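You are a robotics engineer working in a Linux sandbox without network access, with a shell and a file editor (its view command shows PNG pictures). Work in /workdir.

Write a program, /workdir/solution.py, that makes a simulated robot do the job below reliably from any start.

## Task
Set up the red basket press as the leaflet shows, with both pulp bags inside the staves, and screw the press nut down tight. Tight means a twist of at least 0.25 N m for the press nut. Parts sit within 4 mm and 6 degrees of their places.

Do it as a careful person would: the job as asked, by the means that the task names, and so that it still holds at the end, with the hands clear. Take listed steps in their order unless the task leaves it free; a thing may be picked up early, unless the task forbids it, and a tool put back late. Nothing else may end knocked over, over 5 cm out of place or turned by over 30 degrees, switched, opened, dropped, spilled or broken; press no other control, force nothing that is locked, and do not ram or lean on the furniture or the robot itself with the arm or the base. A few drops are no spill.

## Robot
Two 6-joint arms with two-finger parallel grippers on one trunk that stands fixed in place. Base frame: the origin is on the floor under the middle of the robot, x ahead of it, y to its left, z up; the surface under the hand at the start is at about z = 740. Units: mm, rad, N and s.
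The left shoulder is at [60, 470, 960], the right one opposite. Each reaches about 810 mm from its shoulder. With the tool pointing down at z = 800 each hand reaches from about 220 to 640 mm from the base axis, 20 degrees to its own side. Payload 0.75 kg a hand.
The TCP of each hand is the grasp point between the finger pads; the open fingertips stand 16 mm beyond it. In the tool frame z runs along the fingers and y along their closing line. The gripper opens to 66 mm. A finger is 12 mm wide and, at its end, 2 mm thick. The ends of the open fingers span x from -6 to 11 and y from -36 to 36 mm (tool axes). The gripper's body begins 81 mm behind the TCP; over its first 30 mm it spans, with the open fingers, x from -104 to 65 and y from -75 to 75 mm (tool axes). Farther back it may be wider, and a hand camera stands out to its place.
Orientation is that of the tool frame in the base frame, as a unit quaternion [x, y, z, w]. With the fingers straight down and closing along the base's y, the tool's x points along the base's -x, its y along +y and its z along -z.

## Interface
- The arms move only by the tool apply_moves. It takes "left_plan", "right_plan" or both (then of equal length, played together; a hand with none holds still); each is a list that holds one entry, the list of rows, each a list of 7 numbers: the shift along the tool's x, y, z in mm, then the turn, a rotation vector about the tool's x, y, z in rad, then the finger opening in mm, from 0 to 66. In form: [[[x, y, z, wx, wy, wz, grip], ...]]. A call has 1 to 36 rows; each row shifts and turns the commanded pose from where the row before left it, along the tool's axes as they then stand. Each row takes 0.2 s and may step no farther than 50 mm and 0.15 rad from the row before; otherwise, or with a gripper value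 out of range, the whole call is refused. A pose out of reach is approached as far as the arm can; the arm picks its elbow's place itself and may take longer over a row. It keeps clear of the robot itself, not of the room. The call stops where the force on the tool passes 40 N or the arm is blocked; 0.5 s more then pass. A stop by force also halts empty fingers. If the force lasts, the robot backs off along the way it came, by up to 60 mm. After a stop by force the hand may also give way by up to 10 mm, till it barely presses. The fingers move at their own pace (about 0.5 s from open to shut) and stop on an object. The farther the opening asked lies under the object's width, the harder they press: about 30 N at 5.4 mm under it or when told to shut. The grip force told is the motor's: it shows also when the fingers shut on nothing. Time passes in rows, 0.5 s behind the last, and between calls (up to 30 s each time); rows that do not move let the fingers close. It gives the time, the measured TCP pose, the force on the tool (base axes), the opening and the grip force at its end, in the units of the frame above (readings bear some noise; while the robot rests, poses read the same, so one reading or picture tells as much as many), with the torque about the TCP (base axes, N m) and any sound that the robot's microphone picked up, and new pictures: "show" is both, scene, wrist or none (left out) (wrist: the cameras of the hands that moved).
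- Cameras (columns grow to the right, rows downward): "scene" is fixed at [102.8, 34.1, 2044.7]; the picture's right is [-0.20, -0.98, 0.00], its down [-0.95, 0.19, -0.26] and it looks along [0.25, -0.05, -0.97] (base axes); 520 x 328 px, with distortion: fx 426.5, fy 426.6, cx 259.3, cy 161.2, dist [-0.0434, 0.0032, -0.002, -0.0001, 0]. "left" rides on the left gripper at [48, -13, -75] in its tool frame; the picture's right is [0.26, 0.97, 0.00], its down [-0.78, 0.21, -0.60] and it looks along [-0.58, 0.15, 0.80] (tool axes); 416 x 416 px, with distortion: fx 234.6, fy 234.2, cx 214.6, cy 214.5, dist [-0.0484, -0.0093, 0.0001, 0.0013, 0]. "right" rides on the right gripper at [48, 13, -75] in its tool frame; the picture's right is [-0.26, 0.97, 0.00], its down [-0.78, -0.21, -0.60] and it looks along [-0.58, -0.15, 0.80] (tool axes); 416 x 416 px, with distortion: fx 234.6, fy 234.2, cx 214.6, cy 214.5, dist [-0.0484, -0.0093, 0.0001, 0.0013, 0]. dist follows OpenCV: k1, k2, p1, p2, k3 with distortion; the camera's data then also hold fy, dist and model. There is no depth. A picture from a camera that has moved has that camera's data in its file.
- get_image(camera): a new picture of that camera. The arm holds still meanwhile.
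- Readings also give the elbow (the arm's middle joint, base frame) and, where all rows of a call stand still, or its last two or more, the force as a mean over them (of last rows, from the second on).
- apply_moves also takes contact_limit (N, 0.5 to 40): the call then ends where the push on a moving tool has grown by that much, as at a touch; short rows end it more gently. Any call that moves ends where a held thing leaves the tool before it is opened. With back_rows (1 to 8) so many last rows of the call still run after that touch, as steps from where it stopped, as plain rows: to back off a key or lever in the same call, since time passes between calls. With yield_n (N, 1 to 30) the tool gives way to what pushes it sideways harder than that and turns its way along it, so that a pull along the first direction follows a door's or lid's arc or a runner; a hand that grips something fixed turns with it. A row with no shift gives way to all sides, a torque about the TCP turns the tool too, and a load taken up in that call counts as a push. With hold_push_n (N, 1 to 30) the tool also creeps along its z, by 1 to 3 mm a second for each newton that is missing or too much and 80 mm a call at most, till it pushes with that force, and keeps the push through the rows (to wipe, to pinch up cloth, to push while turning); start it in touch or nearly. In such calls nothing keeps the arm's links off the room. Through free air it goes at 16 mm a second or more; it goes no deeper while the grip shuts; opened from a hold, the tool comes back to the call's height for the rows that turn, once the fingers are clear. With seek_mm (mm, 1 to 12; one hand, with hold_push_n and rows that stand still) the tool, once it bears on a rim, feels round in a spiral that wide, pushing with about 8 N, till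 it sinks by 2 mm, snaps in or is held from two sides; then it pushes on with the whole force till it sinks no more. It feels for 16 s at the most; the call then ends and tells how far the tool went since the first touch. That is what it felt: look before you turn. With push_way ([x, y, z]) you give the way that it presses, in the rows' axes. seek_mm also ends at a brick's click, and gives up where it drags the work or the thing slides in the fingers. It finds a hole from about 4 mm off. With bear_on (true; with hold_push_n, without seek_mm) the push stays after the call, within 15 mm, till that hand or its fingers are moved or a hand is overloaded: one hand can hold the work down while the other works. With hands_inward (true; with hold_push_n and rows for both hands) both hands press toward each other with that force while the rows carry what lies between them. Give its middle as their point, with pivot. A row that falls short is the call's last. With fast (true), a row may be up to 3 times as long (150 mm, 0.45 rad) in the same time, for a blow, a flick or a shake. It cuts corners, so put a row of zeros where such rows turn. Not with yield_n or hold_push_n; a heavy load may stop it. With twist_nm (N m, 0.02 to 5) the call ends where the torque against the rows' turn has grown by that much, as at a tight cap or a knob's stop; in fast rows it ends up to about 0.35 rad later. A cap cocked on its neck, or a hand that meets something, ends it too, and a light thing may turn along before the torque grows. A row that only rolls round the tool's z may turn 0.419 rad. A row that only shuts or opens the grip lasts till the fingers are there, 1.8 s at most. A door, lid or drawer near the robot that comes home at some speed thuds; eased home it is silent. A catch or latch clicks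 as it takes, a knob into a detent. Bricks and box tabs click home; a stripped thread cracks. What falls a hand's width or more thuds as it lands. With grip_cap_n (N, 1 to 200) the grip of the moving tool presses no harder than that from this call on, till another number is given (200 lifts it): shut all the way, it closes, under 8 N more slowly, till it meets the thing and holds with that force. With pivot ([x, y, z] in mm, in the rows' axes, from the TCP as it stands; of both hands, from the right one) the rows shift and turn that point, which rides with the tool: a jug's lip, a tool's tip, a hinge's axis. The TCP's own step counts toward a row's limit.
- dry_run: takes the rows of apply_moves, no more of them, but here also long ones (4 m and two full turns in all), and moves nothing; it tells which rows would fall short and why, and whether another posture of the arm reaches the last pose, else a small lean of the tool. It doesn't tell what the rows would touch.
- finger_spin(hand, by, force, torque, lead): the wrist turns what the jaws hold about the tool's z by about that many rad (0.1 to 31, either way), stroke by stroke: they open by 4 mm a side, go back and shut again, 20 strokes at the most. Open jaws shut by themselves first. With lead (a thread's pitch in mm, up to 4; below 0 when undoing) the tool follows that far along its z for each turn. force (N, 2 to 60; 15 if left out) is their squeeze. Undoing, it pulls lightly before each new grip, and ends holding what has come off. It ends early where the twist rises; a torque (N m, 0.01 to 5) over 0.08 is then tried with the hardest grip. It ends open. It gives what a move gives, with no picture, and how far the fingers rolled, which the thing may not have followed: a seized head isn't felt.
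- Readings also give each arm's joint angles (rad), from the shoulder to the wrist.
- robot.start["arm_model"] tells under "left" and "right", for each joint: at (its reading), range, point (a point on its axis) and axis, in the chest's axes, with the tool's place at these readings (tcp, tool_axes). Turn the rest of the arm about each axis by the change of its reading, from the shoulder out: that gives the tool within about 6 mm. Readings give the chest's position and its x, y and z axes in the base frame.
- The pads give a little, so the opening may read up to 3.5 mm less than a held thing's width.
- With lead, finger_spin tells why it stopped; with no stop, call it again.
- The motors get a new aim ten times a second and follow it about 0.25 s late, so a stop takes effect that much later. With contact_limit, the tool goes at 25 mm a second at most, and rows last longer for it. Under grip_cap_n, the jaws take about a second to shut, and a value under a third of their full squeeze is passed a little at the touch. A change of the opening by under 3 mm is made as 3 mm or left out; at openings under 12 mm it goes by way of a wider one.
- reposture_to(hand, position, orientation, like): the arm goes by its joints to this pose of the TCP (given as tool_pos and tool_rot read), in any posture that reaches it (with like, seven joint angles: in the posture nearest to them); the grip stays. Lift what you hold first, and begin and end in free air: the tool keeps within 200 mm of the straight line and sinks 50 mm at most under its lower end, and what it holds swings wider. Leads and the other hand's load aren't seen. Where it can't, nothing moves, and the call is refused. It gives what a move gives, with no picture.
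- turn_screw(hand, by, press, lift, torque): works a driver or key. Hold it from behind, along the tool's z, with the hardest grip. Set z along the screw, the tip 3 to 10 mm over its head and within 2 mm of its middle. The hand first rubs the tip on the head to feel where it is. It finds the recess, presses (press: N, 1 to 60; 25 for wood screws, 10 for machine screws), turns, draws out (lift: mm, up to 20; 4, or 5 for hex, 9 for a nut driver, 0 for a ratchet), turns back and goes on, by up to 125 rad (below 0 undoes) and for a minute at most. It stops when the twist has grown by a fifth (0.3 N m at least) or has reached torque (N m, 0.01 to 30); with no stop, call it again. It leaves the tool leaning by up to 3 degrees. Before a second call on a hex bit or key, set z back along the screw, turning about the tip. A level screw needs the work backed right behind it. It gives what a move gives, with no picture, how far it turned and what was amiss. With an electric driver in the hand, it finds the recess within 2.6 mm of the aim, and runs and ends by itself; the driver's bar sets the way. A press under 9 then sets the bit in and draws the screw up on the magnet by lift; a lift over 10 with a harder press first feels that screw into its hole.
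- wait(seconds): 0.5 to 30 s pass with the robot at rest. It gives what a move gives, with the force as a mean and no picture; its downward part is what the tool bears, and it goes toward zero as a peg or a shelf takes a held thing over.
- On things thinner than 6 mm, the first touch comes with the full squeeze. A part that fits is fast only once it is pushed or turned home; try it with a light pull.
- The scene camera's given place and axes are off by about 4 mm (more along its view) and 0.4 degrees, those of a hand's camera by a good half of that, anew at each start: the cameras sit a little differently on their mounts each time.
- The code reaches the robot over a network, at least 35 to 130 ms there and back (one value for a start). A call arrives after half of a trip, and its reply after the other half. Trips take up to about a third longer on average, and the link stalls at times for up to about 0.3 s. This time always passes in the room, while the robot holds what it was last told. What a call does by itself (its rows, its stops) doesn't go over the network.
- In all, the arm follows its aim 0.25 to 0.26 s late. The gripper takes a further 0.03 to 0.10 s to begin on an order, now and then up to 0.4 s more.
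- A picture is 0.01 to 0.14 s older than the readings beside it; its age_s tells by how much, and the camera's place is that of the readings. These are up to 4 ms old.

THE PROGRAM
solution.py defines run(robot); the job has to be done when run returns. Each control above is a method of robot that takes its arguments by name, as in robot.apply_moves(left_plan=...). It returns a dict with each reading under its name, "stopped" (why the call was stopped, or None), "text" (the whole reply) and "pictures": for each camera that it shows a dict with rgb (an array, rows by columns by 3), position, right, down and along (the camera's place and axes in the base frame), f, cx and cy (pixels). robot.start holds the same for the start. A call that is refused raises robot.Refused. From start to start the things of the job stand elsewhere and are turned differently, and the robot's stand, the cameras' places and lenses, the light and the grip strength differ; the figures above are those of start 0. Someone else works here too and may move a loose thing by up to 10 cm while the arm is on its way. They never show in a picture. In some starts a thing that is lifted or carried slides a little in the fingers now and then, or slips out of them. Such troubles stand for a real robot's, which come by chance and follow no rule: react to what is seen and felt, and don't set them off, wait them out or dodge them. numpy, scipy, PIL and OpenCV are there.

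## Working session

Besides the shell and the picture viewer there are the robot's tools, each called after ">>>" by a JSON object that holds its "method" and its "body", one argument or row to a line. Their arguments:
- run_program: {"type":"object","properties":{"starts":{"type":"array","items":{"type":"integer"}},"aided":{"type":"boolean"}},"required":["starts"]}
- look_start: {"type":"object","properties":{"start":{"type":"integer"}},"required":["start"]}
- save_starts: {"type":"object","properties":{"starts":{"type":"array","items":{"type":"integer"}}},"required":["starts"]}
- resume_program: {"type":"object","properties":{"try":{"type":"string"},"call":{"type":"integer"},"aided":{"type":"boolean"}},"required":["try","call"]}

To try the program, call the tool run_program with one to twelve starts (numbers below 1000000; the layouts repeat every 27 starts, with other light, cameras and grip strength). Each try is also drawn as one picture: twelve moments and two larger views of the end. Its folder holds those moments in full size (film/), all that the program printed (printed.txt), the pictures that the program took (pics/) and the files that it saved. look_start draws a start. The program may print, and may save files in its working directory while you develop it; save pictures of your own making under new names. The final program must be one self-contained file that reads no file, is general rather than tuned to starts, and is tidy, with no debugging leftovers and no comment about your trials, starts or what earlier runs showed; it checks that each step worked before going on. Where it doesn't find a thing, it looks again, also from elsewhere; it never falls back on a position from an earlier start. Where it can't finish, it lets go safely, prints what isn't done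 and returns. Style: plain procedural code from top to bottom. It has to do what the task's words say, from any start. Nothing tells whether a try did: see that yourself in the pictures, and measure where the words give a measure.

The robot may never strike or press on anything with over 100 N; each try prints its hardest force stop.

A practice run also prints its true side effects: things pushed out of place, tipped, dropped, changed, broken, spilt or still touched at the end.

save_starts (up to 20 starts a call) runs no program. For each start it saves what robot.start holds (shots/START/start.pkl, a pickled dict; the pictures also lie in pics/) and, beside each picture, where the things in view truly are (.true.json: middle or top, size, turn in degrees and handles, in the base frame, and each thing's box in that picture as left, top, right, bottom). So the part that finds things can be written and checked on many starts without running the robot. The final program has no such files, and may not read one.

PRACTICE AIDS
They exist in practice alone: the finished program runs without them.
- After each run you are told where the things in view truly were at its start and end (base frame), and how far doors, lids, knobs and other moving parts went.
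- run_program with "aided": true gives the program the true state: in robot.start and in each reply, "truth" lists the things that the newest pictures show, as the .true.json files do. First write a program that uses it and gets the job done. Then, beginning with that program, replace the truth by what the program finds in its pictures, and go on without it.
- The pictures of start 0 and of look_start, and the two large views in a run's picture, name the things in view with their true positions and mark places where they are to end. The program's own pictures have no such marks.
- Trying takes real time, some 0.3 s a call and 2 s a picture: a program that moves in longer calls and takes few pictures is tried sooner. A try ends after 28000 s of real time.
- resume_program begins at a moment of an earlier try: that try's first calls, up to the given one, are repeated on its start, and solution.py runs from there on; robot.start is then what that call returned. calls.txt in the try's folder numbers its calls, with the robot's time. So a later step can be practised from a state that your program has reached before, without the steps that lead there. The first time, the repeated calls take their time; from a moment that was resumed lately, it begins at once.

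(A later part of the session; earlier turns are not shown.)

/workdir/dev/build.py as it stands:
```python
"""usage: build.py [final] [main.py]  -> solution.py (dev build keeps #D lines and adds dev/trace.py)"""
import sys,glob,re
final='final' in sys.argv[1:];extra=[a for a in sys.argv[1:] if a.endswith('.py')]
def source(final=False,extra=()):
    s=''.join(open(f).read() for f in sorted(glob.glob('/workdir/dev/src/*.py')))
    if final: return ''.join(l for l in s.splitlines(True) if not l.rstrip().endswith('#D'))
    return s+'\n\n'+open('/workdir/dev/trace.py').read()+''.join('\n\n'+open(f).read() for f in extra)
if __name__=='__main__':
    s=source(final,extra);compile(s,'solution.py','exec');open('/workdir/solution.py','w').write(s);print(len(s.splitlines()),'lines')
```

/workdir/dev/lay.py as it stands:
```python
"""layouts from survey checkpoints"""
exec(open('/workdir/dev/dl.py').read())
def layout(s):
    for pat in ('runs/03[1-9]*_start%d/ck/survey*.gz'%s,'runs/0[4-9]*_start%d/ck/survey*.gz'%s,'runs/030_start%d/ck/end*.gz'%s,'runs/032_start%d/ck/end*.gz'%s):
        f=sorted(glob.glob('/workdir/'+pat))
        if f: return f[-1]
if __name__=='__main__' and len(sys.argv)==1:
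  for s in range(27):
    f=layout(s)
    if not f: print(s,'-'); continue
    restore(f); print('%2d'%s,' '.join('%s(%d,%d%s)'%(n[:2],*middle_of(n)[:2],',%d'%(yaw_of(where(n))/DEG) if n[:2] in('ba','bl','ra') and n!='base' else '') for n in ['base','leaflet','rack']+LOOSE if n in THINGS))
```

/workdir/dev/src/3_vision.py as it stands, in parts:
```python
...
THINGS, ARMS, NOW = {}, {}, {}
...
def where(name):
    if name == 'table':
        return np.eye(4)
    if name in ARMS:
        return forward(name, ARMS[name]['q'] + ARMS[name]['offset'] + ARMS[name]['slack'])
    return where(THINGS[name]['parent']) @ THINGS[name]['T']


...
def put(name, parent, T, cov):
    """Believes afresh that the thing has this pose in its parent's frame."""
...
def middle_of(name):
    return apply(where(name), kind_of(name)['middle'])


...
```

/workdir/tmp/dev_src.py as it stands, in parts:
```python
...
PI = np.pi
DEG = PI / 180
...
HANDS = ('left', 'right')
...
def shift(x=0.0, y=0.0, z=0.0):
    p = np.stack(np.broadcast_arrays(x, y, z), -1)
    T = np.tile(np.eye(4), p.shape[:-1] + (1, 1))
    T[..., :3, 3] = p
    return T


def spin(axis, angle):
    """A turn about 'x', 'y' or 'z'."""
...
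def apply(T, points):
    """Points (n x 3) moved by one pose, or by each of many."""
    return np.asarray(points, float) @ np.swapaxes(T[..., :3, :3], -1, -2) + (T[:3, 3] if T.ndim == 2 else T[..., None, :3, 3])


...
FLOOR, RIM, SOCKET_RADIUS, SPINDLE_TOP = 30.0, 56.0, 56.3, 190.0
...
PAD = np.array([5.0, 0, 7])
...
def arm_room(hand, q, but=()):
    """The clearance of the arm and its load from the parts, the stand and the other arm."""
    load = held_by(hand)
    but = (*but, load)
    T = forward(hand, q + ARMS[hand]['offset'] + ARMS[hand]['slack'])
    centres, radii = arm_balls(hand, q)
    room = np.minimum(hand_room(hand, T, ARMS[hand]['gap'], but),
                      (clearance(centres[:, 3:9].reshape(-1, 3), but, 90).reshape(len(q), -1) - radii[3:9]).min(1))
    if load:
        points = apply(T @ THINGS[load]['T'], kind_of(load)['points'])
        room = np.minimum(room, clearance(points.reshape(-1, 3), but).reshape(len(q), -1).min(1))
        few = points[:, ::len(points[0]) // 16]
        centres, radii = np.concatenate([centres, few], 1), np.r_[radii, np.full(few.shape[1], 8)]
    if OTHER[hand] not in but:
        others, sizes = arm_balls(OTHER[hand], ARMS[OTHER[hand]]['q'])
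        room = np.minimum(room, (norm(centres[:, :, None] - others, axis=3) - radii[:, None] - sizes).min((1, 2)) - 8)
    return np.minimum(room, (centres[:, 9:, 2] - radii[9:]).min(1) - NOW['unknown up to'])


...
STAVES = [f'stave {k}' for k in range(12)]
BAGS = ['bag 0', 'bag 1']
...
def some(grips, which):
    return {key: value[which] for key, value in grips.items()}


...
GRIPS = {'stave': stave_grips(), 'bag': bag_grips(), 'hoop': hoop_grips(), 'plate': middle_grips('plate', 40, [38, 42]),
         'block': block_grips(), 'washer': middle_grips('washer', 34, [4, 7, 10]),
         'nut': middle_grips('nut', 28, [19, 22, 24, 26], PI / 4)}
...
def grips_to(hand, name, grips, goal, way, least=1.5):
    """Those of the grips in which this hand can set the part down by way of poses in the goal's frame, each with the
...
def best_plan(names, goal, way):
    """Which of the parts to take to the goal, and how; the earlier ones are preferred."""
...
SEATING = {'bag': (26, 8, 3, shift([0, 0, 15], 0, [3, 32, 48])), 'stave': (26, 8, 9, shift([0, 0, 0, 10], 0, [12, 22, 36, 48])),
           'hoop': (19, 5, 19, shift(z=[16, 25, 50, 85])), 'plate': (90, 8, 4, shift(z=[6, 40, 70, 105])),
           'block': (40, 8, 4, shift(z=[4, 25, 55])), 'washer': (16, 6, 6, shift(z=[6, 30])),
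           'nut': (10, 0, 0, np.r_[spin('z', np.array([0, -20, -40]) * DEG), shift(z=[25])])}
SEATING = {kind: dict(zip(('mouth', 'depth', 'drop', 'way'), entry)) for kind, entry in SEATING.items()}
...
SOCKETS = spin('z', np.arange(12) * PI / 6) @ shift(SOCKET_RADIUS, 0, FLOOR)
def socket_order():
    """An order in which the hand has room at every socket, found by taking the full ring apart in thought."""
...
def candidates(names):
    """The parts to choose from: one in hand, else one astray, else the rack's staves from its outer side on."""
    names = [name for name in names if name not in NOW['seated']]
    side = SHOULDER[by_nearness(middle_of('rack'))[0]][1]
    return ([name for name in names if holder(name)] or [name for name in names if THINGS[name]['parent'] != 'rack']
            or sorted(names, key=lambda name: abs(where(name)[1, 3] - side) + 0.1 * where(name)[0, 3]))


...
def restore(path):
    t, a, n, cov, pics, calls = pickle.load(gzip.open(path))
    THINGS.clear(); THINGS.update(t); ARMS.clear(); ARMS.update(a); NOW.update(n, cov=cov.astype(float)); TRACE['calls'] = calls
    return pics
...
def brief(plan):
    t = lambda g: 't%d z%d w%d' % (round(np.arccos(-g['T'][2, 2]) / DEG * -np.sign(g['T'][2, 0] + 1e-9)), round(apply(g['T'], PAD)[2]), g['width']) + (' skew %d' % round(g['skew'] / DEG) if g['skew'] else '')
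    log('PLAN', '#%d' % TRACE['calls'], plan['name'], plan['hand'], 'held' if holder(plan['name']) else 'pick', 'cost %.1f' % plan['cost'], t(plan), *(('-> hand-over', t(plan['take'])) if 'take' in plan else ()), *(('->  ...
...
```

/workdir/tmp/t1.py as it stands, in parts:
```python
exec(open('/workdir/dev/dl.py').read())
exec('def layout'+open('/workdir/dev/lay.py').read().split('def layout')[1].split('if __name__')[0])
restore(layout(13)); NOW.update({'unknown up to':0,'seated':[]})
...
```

```bash
cd /workdir && export OMP_NUM_THREADS=1 OPENBLAS_NUM_THREADS=1 && cat > dev/p2.py <<'E'
"""p2.py start: the stave plans in detail"""
exec(open('/workdir/dev/dl.py').read())
exec('def layout'+open('/workdir/dev/lay.py').read().split('def layout')[1].split('if __name__')[0])
restore(layout(int(sys.argv[1]))); NOW.update({'unknown up to':0,'seated':[]})
for b,y in zip(BAGS,(0,PI)): put(b,'base',spin('z',y)@shift(z=FLOOR),np.eye(6))
t = lambda g: 't%d z%d w%d' % (round(np.arccos(-g['T'][2, 2]) / DEG * -np.sign(g['T'][2, 0] + 1e-9)), round(apply(g['T'], PAD)[2]), g['width'])
way=SEATING['stave']['way']
for k in socket_order():
    goal=where('base')@SOCKETS[k]; s=''
    for h in HANDS:
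        g=grips_to(h,'stave 0',GRIPS['stave'],goal,way)
        s+=' | '+h[0]+(' %.1f %s'%(g['cost'].min(),t(some(g,g['cost'].argmin()))) if len(g['T']) else ' -')
    p=best_plan(candidates(STAVES),goal,way)
    print('sock',k,s,'=>',p['name'],middle_of(p['name'])[:2].round(),p['hand'][0],t(p),'H '+t(p['take']) if 'take' in p else 'T' if 'spot' in p else '','%.1f'%p['cost'])
    put(p['name'],'base',SOCKETS[k],np.eye(6)); NOW['seated'].append(p['name'])
E
(python dev/p2.py 24 > tmp/a.txt & python dev/p2.py 26 > tmp/b.txt; wait; cat tmp/a.txt; echo; cat tmp/b.txt)
```

```text
sock 11  | l 5.6 t45 z95 w20 | r 2.4 t50 z95 w9 => stave 2 [469. 403.] l t80 z55 w9 H t50 z95 w9 5.5
sock 0  | l 4.1 t75 z95 w9 | r - => stave 5 [531. 379.] l t75 z95 w9  4.3
sock 10  | l - | r 1.0 t40 z88 w9 => stave 1 [451. 357.] l t75 z55 w9 H t40 z95 w9 4.4
sock 5  | l 1.2 t40 z80 w9 | r 1.2 t40 z80 w9 => stave 8 [592. 355.] l t25 z80 w9  1.6
sock 4  | l 2.7 t15 z95 w9 | r 11.2 t50 z104 w9 => stave 4 [512. 333.] l t15 z95 w9  2.7
sock 9  | l 1.9 t65 z80 w9 | r 1.3 t50 z95 w9 => stave 0 [433. 310.] l t65 z80 w9  1.9
sock 1  | l 0.8 t35 z95 w9 | r - => stave 7 [574. 309.] l t35 z95 w9  0.8
sock 2  | l 0.5 t25 z95 w9 | r - => stave 3 [494. 286.] l t25 z95 w9  0.5
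sock 3  | l 1.8 t15 z95 w9 | r - => stave 6 [556. 262.] l t15 z95 w9  1.8
sock 8  | l 0.8 t35 z95 w9 | r 3.6 t30 z95 w20 => stave 11 [654. 331.] l t20 z88 w20 T 11.1
sock 7  | l 0.3 t20 z80 w9 | r 12.9 t30 z104 w20 => stave 9 [617. 238.] l t20 z95 w20 T 10.6
sock 6  | l 1.7 t15 z95 w9 | r 6.2 t45 z104 w9 => stave 10 [635. 284.] l t25 z104 w20  12.2

sock 1  | l 10.1 t85 z95 w9 | r 3.5 t25 z95 w20 => stave 2 [425. 193.] l t85 z55 w9 H t25 z95 w20 6.5
sock 2  | l 3.8 t85 z95 w9 | r 3.0 t65 z80 w9 => stave 5 [486. 169.] l t85 z95 w9  3.8
sock 0  | l - | r 1.0 t40 z88 w9 => stave 1 [406. 146.] l t75 z55 w9 H t40 z95 w9 4.5
sock 3  | l 18.0 t80 z95 w20 | r 0.3 t20 z80 w9 => stave 4 [468. 122.] l t75 z55 w9 H t25 z95 w9 3.9
sock 11  | l - | r 0.1 t15 z88 w9 => stave 0 [388.  99.] r t35 z95 w9  0.9
sock 4  | l 15.6 t45 z104 w20 | r 0.0 t10 z95 w9 => stave 8 [548. 145.] l t65 z55 w9 H t20 z95 w9 8.8
sock 5  | l 13.4 t85 z95 w20 | r 0.0 t10 z95 w9 => stave 7 [529.  98.] r t70 z88 w9  8.0
sock 6  | l 21.2 t60 z104 w9 | r 0.0 t10 z95 w9 => stave 3 [450.  75.] r t35 z95 w9  1.5
sock 7  | l 21.0 t60 z104 w9 | r 0.0 t10 z95 w9 => stave 6 [511.  51.] r t45 z95 w9  2.1
sock 8  | l - | r 0.0 t10 z95 w9 => stave 9 [573.  27.] r t50 z80 w9  9.3
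sock 9  | l - | r 0.1 t5 z95 w9 => stave 10 [591.  74.] l t75 z65 w20 H t35 z100 w9 16.9
sock 10  | l - | r 0.2 t5 z95 w9 => stave 11 [609. 121.] l t30 z55 w20 T 11.0
```

```bash
cd /workdir; ls; wc -l dev/src/*
```

```text
dev
pics
runs
shots
solution.py
start0
tmp
  149 dev/src/1_geometry.py
  213 dev/src/2_models.py
  377 dev/src/3_vision.py
  132 dev/src/4_search.py
  348 dev/src/5_motion.py
   87 dev/src/6_survey.py
  227 dev/src/7_grips.py
  301 dev/src/8_handling.py
  149 dev/src/9_run.py
 1983 total
```

```bash
cd /workdir; cat dev/src/1_geometry.py dev/src/2_models.py
```

```text
"""Sets up the basket press: bags, staves, hoop, plate, block, washer and nut.

Every part has a mesh. The meshes are fitted to the edges in the pictures, and one Kalman filter keeps
the poses of the parts together with the errors of the arms and of the cameras. Grips and paths are
chosen against that model, and each step is checked by sight or touch before the next one begins.
Units: mm, rad, N. Poses are 4 x 4 matrices; twists are (shift, turn) in the moving frame.
"""
from contextlib import suppress
from itertools import cycle, islice

import cv2
import numpy as np
from scipy.linalg import block_diag
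from scipy.sparse.csgraph import dijkstra
from scipy.spatial.distance import cdist
from scipy.spatial.transform import Rotation

PI = np.pi
DEG = PI / 180
TABLE = 740.0
HANDS = ('left', 'right')
OTHER = {'left': 'right', 'right': 'left'}
RANDOM = np.random.default_rng(0)
norm = np.linalg.norm


class Trouble(Exception):
    """A step did not go as it should."""


def require(condition, complaint):
    if not condition:
        raise Trouble(complaint)


# ---------------------------------------------------------------- poses

def shift(x=0.0, y=0.0, z=0.0):
    p = np.stack(np.broadcast_arrays(x, y, z), -1)
    T = np.tile(np.eye(4), p.shape[:-1] + (1, 1))
    T[..., :3, 3] = p
    return T


def spin(axis, angle):
    """A turn about 'x', 'y' or 'z'."""
    i, j = {'x': (1, 2), 'y': (2, 0), 'z': (0, 1)}[axis]
    T = np.tile(np.eye(4), np.shape(angle) + (1, 1))
    T[..., i, i] = T[..., j, j] = np.cos(angle)
    T[..., j, i] = np.sin(angle)
    T[..., i, j] = -np.sin(angle)
    return T


def pose(rotation, position):
    T = np.eye(4)
    T[:3, :3], T[:3, 3] = rotation, position
    return T


def inverse(T):
    return np.linalg.inv(T)


def apply(T, points):
    """Points (n x 3) moved by one pose, or by each of many."""
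    return np.asarray(points, float) @ np.swapaxes(T[..., :3, :3], -1, -2) + (T[:3, 3] if T.ndim == 2 else T[..., None, :3, 3])


def from_twist(v):
    return pose(Rotation.from_rotvec(v[3:]).as_matrix(), v[:3])


def to_twist(T):
    return np.r_[T[:3, 3], Rotation.from_matrix(T[:3, :3]).as_rotvec()]


def adjoint(T):
    R = T[:3, :3]
    return np.block([[R, np.cross(T[:3, 3], R.T).T], [np.zeros((3, 3)), R]])


def unit(v):
    return v / (norm(v, axis=-1, keepdims=True) + 1e-12)


def yaw_of(T):
    return np.arctan2(T[1, 0], T[0, 0])


def wrap(angle, period=2 * PI):
    return (angle + period / 2) % period - period / 2


def pointing(heading, tilt):
    """The tool pointing down, its fingers leaning by tilt toward heading and closing across it."""
    return spin('z', heading) @ spin('y', PI - np.asarray(tilt))


def combinations(*values):
    return [a.ravel() for a in np.meshgrid(*values, indexing='ij')]


# ---------------------------------------------------------------- the arms

SHOULDER = {'left': np.array([60.0, 470, 960]), 'right': np.array([60.0, -470, 960])}
AXES = 'zyyzyz'
LINKS = np.array([[0, 0, 0], [59.55, 0, 300], [0, 0, 200], [0, 0, 100], [0, 0, 104.75], [0, 0, 95.0]])
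UPPER_ARM, FOREARM, WRIST = np.hypot(59.55, 300), 300.0, 199.75
CROOK = np.arctan2(59.55, 300)
LOWEST = np.array([-2.9, -1.5, CROOK + 0.2, -2.6, 0.28, -2.93])
HIGHEST = np.array([2.9, 1.205, 2.75, 2.6, 2.1, 2.93])


def link_poses(hand, q):
    """The frames of the six joints and of the TCP."""
    T, frames = shift(*SHOULDER[hand]), []
    for j in range(6):
        frames.append(T @ spin(AXES[j], q[..., j]))
        T = frames[-1] @ shift(*LINKS[j])
    return frames + [T]


def forward(hand, q):
    return link_poses(hand, q)[-1]


def jacobian(hand, q):
    """The TCP's twist for a turn of each joint."""
    frames = link_poses(hand, q)
    back = inverse(frames[-1])
    return np.stack([adjoint(back @ F)[:, 3 + 'xyz'.index(a)] for F, a in zip(frames, AXES)], 1)


def solve_joints(hand, T):
    """Joint angles for TCP poses, with the wrist bent downward; out of reach the elbow is straight."""
    w = T[..., :3, 3] - WRIST * T[..., :3, 2] - SHOULDER[hand]
    waist = np.arctan2(w[..., 1], w[..., 0])
    bend = np.arccos(np.clip(((w * w).sum(-1) - UPPER_ARM ** 2 - FOREARM ** 2) / (2 * UPPER_ARM * FOREARM), -1, 1))
    shoulder = (np.arctan2(np.hypot(w[..., 0], w[..., 1]), w[..., 2]) - CROOK
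                - np.arctan2(FOREARM * np.sin(bend), UPPER_ARM + FOREARM * np.cos(bend)))
    M = spin('y', -shoulder - bend - CROOK) @ spin('z', -waist) @ T
    return np.stack([waist, shoulder, bend + CROOK, np.arctan2(M[..., 1, 2], M[..., 0, 2]),
                     np.arccos(np.clip(M[..., 2, 2], -1, 1)), np.arctan2(M[..., 2, 1], -M[..., 2, 0])], -1)


def joint_room(q):
    """How far the joints stay inside their usable ranges."""
    return np.minimum(q - LOWEST, HIGHEST - q).min(-1)


# ---------------------------------------------------------------- meshes

def loft(loops):
    """Quads between closed loops that run anticlockwise, up the outside and in over the top."""
    a = np.array(loops, float)
    b = np.roll(a, -1, 1)
    return np.stack([a[:-1], b[:-1], b[1:], a[1:]], 2).reshape(-1, 4, 3)


def level(outline, z):
    return np.c_[outline, np.full(len(outline), z)]


def circle(r, n, phase=0.0):
    a = np.arange(n) * 2 * PI / n + phase
    return r * np.c_[np.cos(a), np.sin(a)]


def rectangle(x0, x1, y0, y1):
    return np.array([[x1, y1], [x0, y1], [x0, y0], [x1, y0]], float)


def lathe(profile, n=32, phase=0.0):
    return loft([level(circle(r, n, phase), z) for r, z in profile])


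def prism(outline, z0, z1):
    middle = outline * 0 + outline.mean(0)
    return loft([level(middle, z0), level(outline, z0), level(outline, z1), level(middle, z1)])


def box(x0, x1, y0, y1, z0, z1):
    return prism(rectangle(x0, x1, y0, y1), z0, z1)


def around(quads, n):
    return np.concatenate([apply(spin('z', 2 * PI * i / n), quads) for i in range(n)])


def normals(quads):
    return unit(np.cross(quads[:, 2] - quads[:, 0], quads[:, 3] - quads[:, 1]))


def mesh(*pieces):
    """Faces and edges from pieces: (quads, colours of tops and sides, how far their edges are trusted)."""
    quads = np.concatenate([p[0] for p in pieces])
    colours = np.concatenate([np.tile(np.array(p[1], float), (len(p[0]), 1, 1)) for p in pieces])
    colour = colours[:, 1] + (colours[:, 0] - colours[:, 1]) * np.maximum(normals(quads)[:, 2:], 0)
    trust = np.concatenate([np.full(len(p[0]), p[2]) for p in pieces])
    shared = {}
    for face, corners in enumerate(np.round(quads + 1e-4, 2)):
        for k in range(4):
            a, b = tuple(corners[k]), tuple(corners[(k + 1) % 4])
            if a != b:
                shared.setdefault((min(a, b), max(a, b)), []).append(face)
    ends = np.array(list(shared))
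    faces = np.array([(f[0], f[-1]) for f in shared.values()])
    sides = normals(quads)[faces]
    flat = np.where(faces[:, 0] == faces[:, 1], 0, (sides[:, 0] * sides[:, 1]).sum(1))
    keep = (flat < 0.9999) & (trust[faces].max(1) > 0)
    return dict(quads=quads, colour=colour, ends=ends[keep], sides=sides[keep], sharp=flat[keep] < 0.75,
                trust=trust[faces].max(1)[keep])


def merged(placed):
    """One mesh from (mesh, pose) pairs."""
    moved = [dict(m, quads=apply(T, m['quads']), ends=apply(T, m['ends']), sides=m['sides'] @ T[:3, :3].T) for m, T in placed]
    return {key: np.concatenate([m[key] for m in moved]) for key in moved[0]}


def slab(x0, x1, y0, y1, z0, z1, inner=-1e3, outer=1e3, lean=0.0):
    """A solid for clearance checks: a box, cut to the ring between two radii and leant about y."""
    return np.array([x0, y0, z0]), np.array([x1, y1, z1]), inner, outer, lean


def ring(inner, outer, z0, z1):
    return slab(-1e3, 1e3, -1e3, 1e3, z0, z1, inner or -1e3, outer)


def surface_points(quads, spacing):
    """Points on the quads, about that far apart."""
    points = []
    for a, b, c, d in quads:
        u, v = combinations(*[np.linspace(0, 1, int(max(norm(p - q), norm(r - s)) / spacing * 1.5) + 2)
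                              for p, q, r, s in ((a, b, d, c), (a, d, b, c))])
        points.append(np.c_[(1 - u) * (1 - v), u * (1 - v), u * v, (1 - u) * v] @ np.array([a, b, c, d]))
    points = np.concatenate(points)
    points = points[np.argsort(-norm(points - points.mean(0), axis=1))]
    return points[np.unique(np.round(points / spacing), axis=0, return_index=True)[1]]


# ---------------------------------------------------------------- the parts of the press

WOOD, BLACK = (150, 118, 85), (38, 38, 45)
RED, DULL_RED, BRIGHT_RED = ((165, 90, 82), (84, 19, 12)), ((108, 55, 51),) * 2, ((175, 88, 76), (115, 45, 30))
OAK, PINE, WALNUT = ((222, 156, 92), (134, 81, 22)), ((240, 190, 133), (175, 130, 78)), ((81, 48, 27), (61, 30, 7))
IRON, BRASS, STEEL = ((86, 80, 78), (38, 25, 16)), ((252, 178, 55), (152, 100, 27)), ((200, 188, 178),) * 2
CLOTH, VARNISH = ((245, 218, 172), (195, 170, 140)), ((130, 88, 68), (66, 36, 9))
PAPER, HOLE, SEAM = ((232, 215, 199),) * 2, ((48, 13, 9),) * 2, ((165, 130, 90),) * 2
FLOOR, RIM, SOCKET_RADIUS, SPINDLE_TOP = 30.0, 56.0, 56.3, 190.0
STAVE_LENGTH, BAG_HEIGHT, LEAFLET_LEAN = 110.0, 70.0, 0.497
RACK_SLOTS = shift(*combinations(66 * np.arange(-1.5, 2), 50.0 * np.arange(-1, 2), [8.0]))


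def base_mesh():
    corner, t = 1 / np.cos(PI / 12), np.tan(PI / 12)
    cell = np.array([[65.6, 65.6 * t], [47.8, 47.8 * t], [47.8, -47.8 * t], [65.6, -65.6 * t]])
    socket = rectangle(SOCKET_RADIUS - 5.45, SOCKET_RADIUS + 5.45, -11, 11)
    return mesh((lathe([(96.2, 28.5), (96.2, 46)], 48), RED, 0.15), (lathe([(96.2, 46), (92.7, 46)], 48), RED, 0.6),
                (lathe([(92.7, 46), (92.7, 23.5)], 48), RED, 0.15), (lathe([(92.7, 23.5), (0, 23.5)], 48), DULL_RED, 0),
                (lathe([(65.6 * corner, 23.5), (65.6 * corner, RIM)], 12, PI / 12), RED, 0.15),
                (lathe([(47.8 * corner, RIM), (47.8 * corner, 23.5)], 12, PI / 12), RED, 0),
                (around(loft([level(cell, RIM), level(socket, RIM)]), 12), RED, 1),
                (around(loft([level(socket, RIM), level(socket, FLOOR)]), 12), HOLE, 0),
                (box(-4.4, 4.4, -47.8, 47.8, FLOOR, 42), RED, 0),
                (lathe([(5.7, 42), (5.7, SPINDLE_TOP), (0, SPINDLE_TOP)], 24), STEEL, 0.3),
                (around(lathe([(6, 4), (6, 7), (0, 7)], 6) + [117, 0, 0], 3), STEEL, 0.1),
                (around(lathe([(14, 0), (14, 4), (0, 4)], 8) + [117, 0, 0], 3), DULL_RED, 0))


def bag_mesh():
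    a = np.linspace(-1, 1, 17) * np.arccos(8.5 / 45.4)
    outline = 45.4 * np.c_[np.cos(a), np.sin(a)] - [26.7, 0]
    foot = [(0, 0), (0.8, 0), (0.95, 2.5), (0.95, 4.5), (1, 12)]
    loops = [level(outline * size + [26.7, 0], z) for size, z in foot + [(size, BAG_HEIGHT - z) for size, z in foot[::-1]]]
    return mesh(*[(loft(loops[a:b + 1]), colours, 0.5) for a, b, colours in
                  ((0, 2, CLOTH), (2, 3, SEAM), (3, 6, CLOTH), (6, 7, SEAM), (7, 9, CLOTH))])


def stave_mesh():
    def outline(x, y, bevel):
        half = np.array([[x, y - bevel], [x - bevel, y], [bevel - x, y], [-x, y - bevel]])
        return np.r_[half, -half]
    end, full = outline(4, 9.5, 0.3), outline(5, 10.5, 1)
    return mesh((loft([level(0 * end, 0), level(end, 0), level(full, 1.5), level(full, STAVE_LENGTH - 1.5),
                       level(end, STAVE_LENGTH), level(0 * end, STAVE_LENGTH)]), OAK, 1))


def bore(r, height, colours=HOLE):
    return lathe([(r, height), (r, 0)], 24), colours, 1


def nut_mesh():
    ball = lathe([(6.8 * np.sin(t), -6.8 * np.cos(t)) for t in np.linspace(0, PI, 7)], 12) + [23.5, 0, 0]
    neck = apply(spin('y', PI / 2), lathe([(5, 13), (5, 23.5)], 10))
    return mesh((lathe([(6.5, 0), (14, 0), (14, 22), (6.5, 22)], 24), BRIGHT_RED, 1), bore(6.5, 22),
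                (around(np.concatenate([ball, neck]) + [0, 0, 13.7], 4), BRIGHT_RED, 1))


# For each kind: its mesh, its solids and the turn about z that leaves it the same (0: any).
KINDS = {
    'base': (base_mesh(), [ring(0, 96, 0, FLOOR), ring(92, 96, 0, 46), ring(47.5, 67, 0, RIM), ring(0, 6, 0, SPINDLE_TOP),
                           slab(-4.5, 4.5, -48, 48, 0, 42), ring(0, 131, 0, 9), slab(-120, -90, -6, 6, 20, 40)], 2 * PI),
    'bag': (bag_mesh(), [slab(8.2, 46, -46, 46, 0, BAG_HEIGHT, outer=45.2)], 2 * PI),
    'stave': (stave_mesh(), [slab(-5, 5, -10.5, 10.5, 0, STAVE_LENGTH)], PI),
    'hoop': (mesh((lathe([(68, 0), (68, 22), (53.6, 22), (53.6, 19)], 48), IRON, 1),
                  (lathe([(53.6, 19), (64, 19), (64, 0), (68, 0)], 48), IRON, 0)),
             [ring(64, 68, 0, 22), ring(53.6, 68, 19, 22)], 0),
    'plate': (mesh((lathe([(6.7, 0), (45, 0), (45, 14), (20, 14), (20, 50), (6.7, 50)], 36), PINE, 1), bore(6.7, 50, WALNUT)),
              [ring(0, 45, 0, 14), ring(0, 20, 0, 50)], 0),
    'block': (mesh((box(-18, 18, -44, 44, 0, 24), VARNISH, 1), (lathe([(6.8, 24.05), (0, 24.05)], 20), HOLE, 1)),
              [slab(-18, 18, -44, 44, 0, 24)], PI),
    'washer': (mesh((lathe([(6.5, 0), (17, 0), (17, 6), (6.5, 6)]), BRASS, 1), bore(6.5, 6, WALNUT)),
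               [ring(0, 17, 0, 6)], 0),
    'stand': (mesh((box(-20, 20, -20, 20, 0, 6), WALNUT, 1), (lathe([(9, 6), (9, 16), (0, 16)], 12), WALNUT, 0)),
              [ring(0, 28, 0, 6), ring(0, 9, 0, 16)], PI / 2),
    'nut': (nut_mesh(), [ring(0, 14, 0, 22), slab(-31, 31, -6, 6, 7, 20.5, inner=19), slab(-6, 6, -31, 31, 7, 20.5, inner=19)], PI / 2),
    'rack': (mesh((box(-114.5, 114.5, -77.5, 77.5, 0, 8), WALNUT, 0.2),
                  *[(box(x - 15.5, x + 15.5, -77.5, 77.5, 8, 30), WALNUT, 0.2) for x in 66 * np.arange(-1.5, 2)]),
             [slab(-115, 115, -78, 78, 0, 30)], PI),
    'leaflet': (mesh((apply(spin('y', LEAFLET_LEAN), box(0, 2, -210, 210, 0, 304)), PAPER, 0.3)),
                [slab(0, 6, -212, 212, 0, 306, lean=LEAFLET_LEAN), slab(0, 185, -212, 212, 0, 4)], 2 * PI),
}
KINDS = {kind: dict(zip(('mesh', 'solids', 'period'), entry)) for kind, entry in KINDS.items()}
for entry in KINDS.values():
    corners = entry['mesh']['quads'].reshape(-1, 3)
    entry['middle'] = (corners.min(0) + corners.max(0)) / 2
    entry['radius'] = norm(corners - entry['middle'], axis=1).max()
    low, high = corners.min(0), corners.max(0)
    entry['marks'] = np.c_[tuple(combinations(*np.c_[low, high][:2] * 0.7, [0, 6, min(high[2], 45)]))]


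# ---------------------------------------------------------------- the shape of the hands

# Cross-sections of a finger: z, x from, x to, and y from, y to beyond half the opening.
FINGER = np.array([[-81, -24, 22, 7, 30], [-67, -26, 24, 7, 28], [-59, -32, 28, 7, 27], [-51, -28, 31, 6, 27],
                   [-39, -22.5, 24, 5, 24], [-8, -8.5, 17, 2, 11], [16, 1.5, 12, 0, 2.5]])
PAD = np.array([5.0, 0, 7])
FINGER_SKIN = loft([level(rectangle(*s[1:]), s[0]) for s in FINGER])
FINGER_POINTS = np.r_[surface_points(FINGER_SKIN[:16], 10), surface_points(FINGER_SKIN[16:], 6.5)]
HAND_BALLS = np.array([[x, y, -97, 19] for x in (-14, 8) for y in np.linspace(-58, 58, 6)]
                      + [[-50, 0, -110, 20], [-80, -9, -112, 26], [-80, 9, -112, 26], [0, 0, -135, 38], [0, 0, -170, 34],
                         [0, 0, -200, 34], [30, 0, -100, 14]], float)
CAMERA_BALL = {'left': [53, -14, -83, 17], 'right': [53, 14, -83, 17]}


def hand_balls(hand, gap):
    """Centres (in the tool frame, for one opening or many) and radii of balls that cover the hand."""
    finger = level(FINGER_POINTS, 0)
    balls = np.r_[finger, finger * [1, -1, 1, 1], HAND_BALLS, [CAMERA_BALL[hand]]]
    side = np.r_[np.repeat([0.5, -0.5], len(finger)), np.zeros(len(HAND_BALLS) + 1)]
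    return balls[:, :3] + np.multiply.outer(gap, side)[..., None] * [0, 1, 0], balls[:, 3]


def hand_quads(gap):
    """What a hand hides from a camera, a little oversize."""
    sections = FINGER + [0, -1.2, 1.2, -1.2, 1.2] + np.r_[np.zeros((6, 5)), [[1.5, 0, 0, 0, 0]]]
    fingers = [loft([level(rectangle(x0, x1, *sorted((side * (gap / 2 + y0), side * (gap / 2 + y1)))), z)
                     for z, x0, x1, y0, y1 in sections]) for side in (1, -1)]
    return np.concatenate(fingers + [box(-32, 26, -75, 75, -113, -82), box(-104, -32, -24, 24, -135, -88),
                                     box(-30, 30, -35, 35, -215, -113), box(26, 66, -28, 28, -110, -84)])
```

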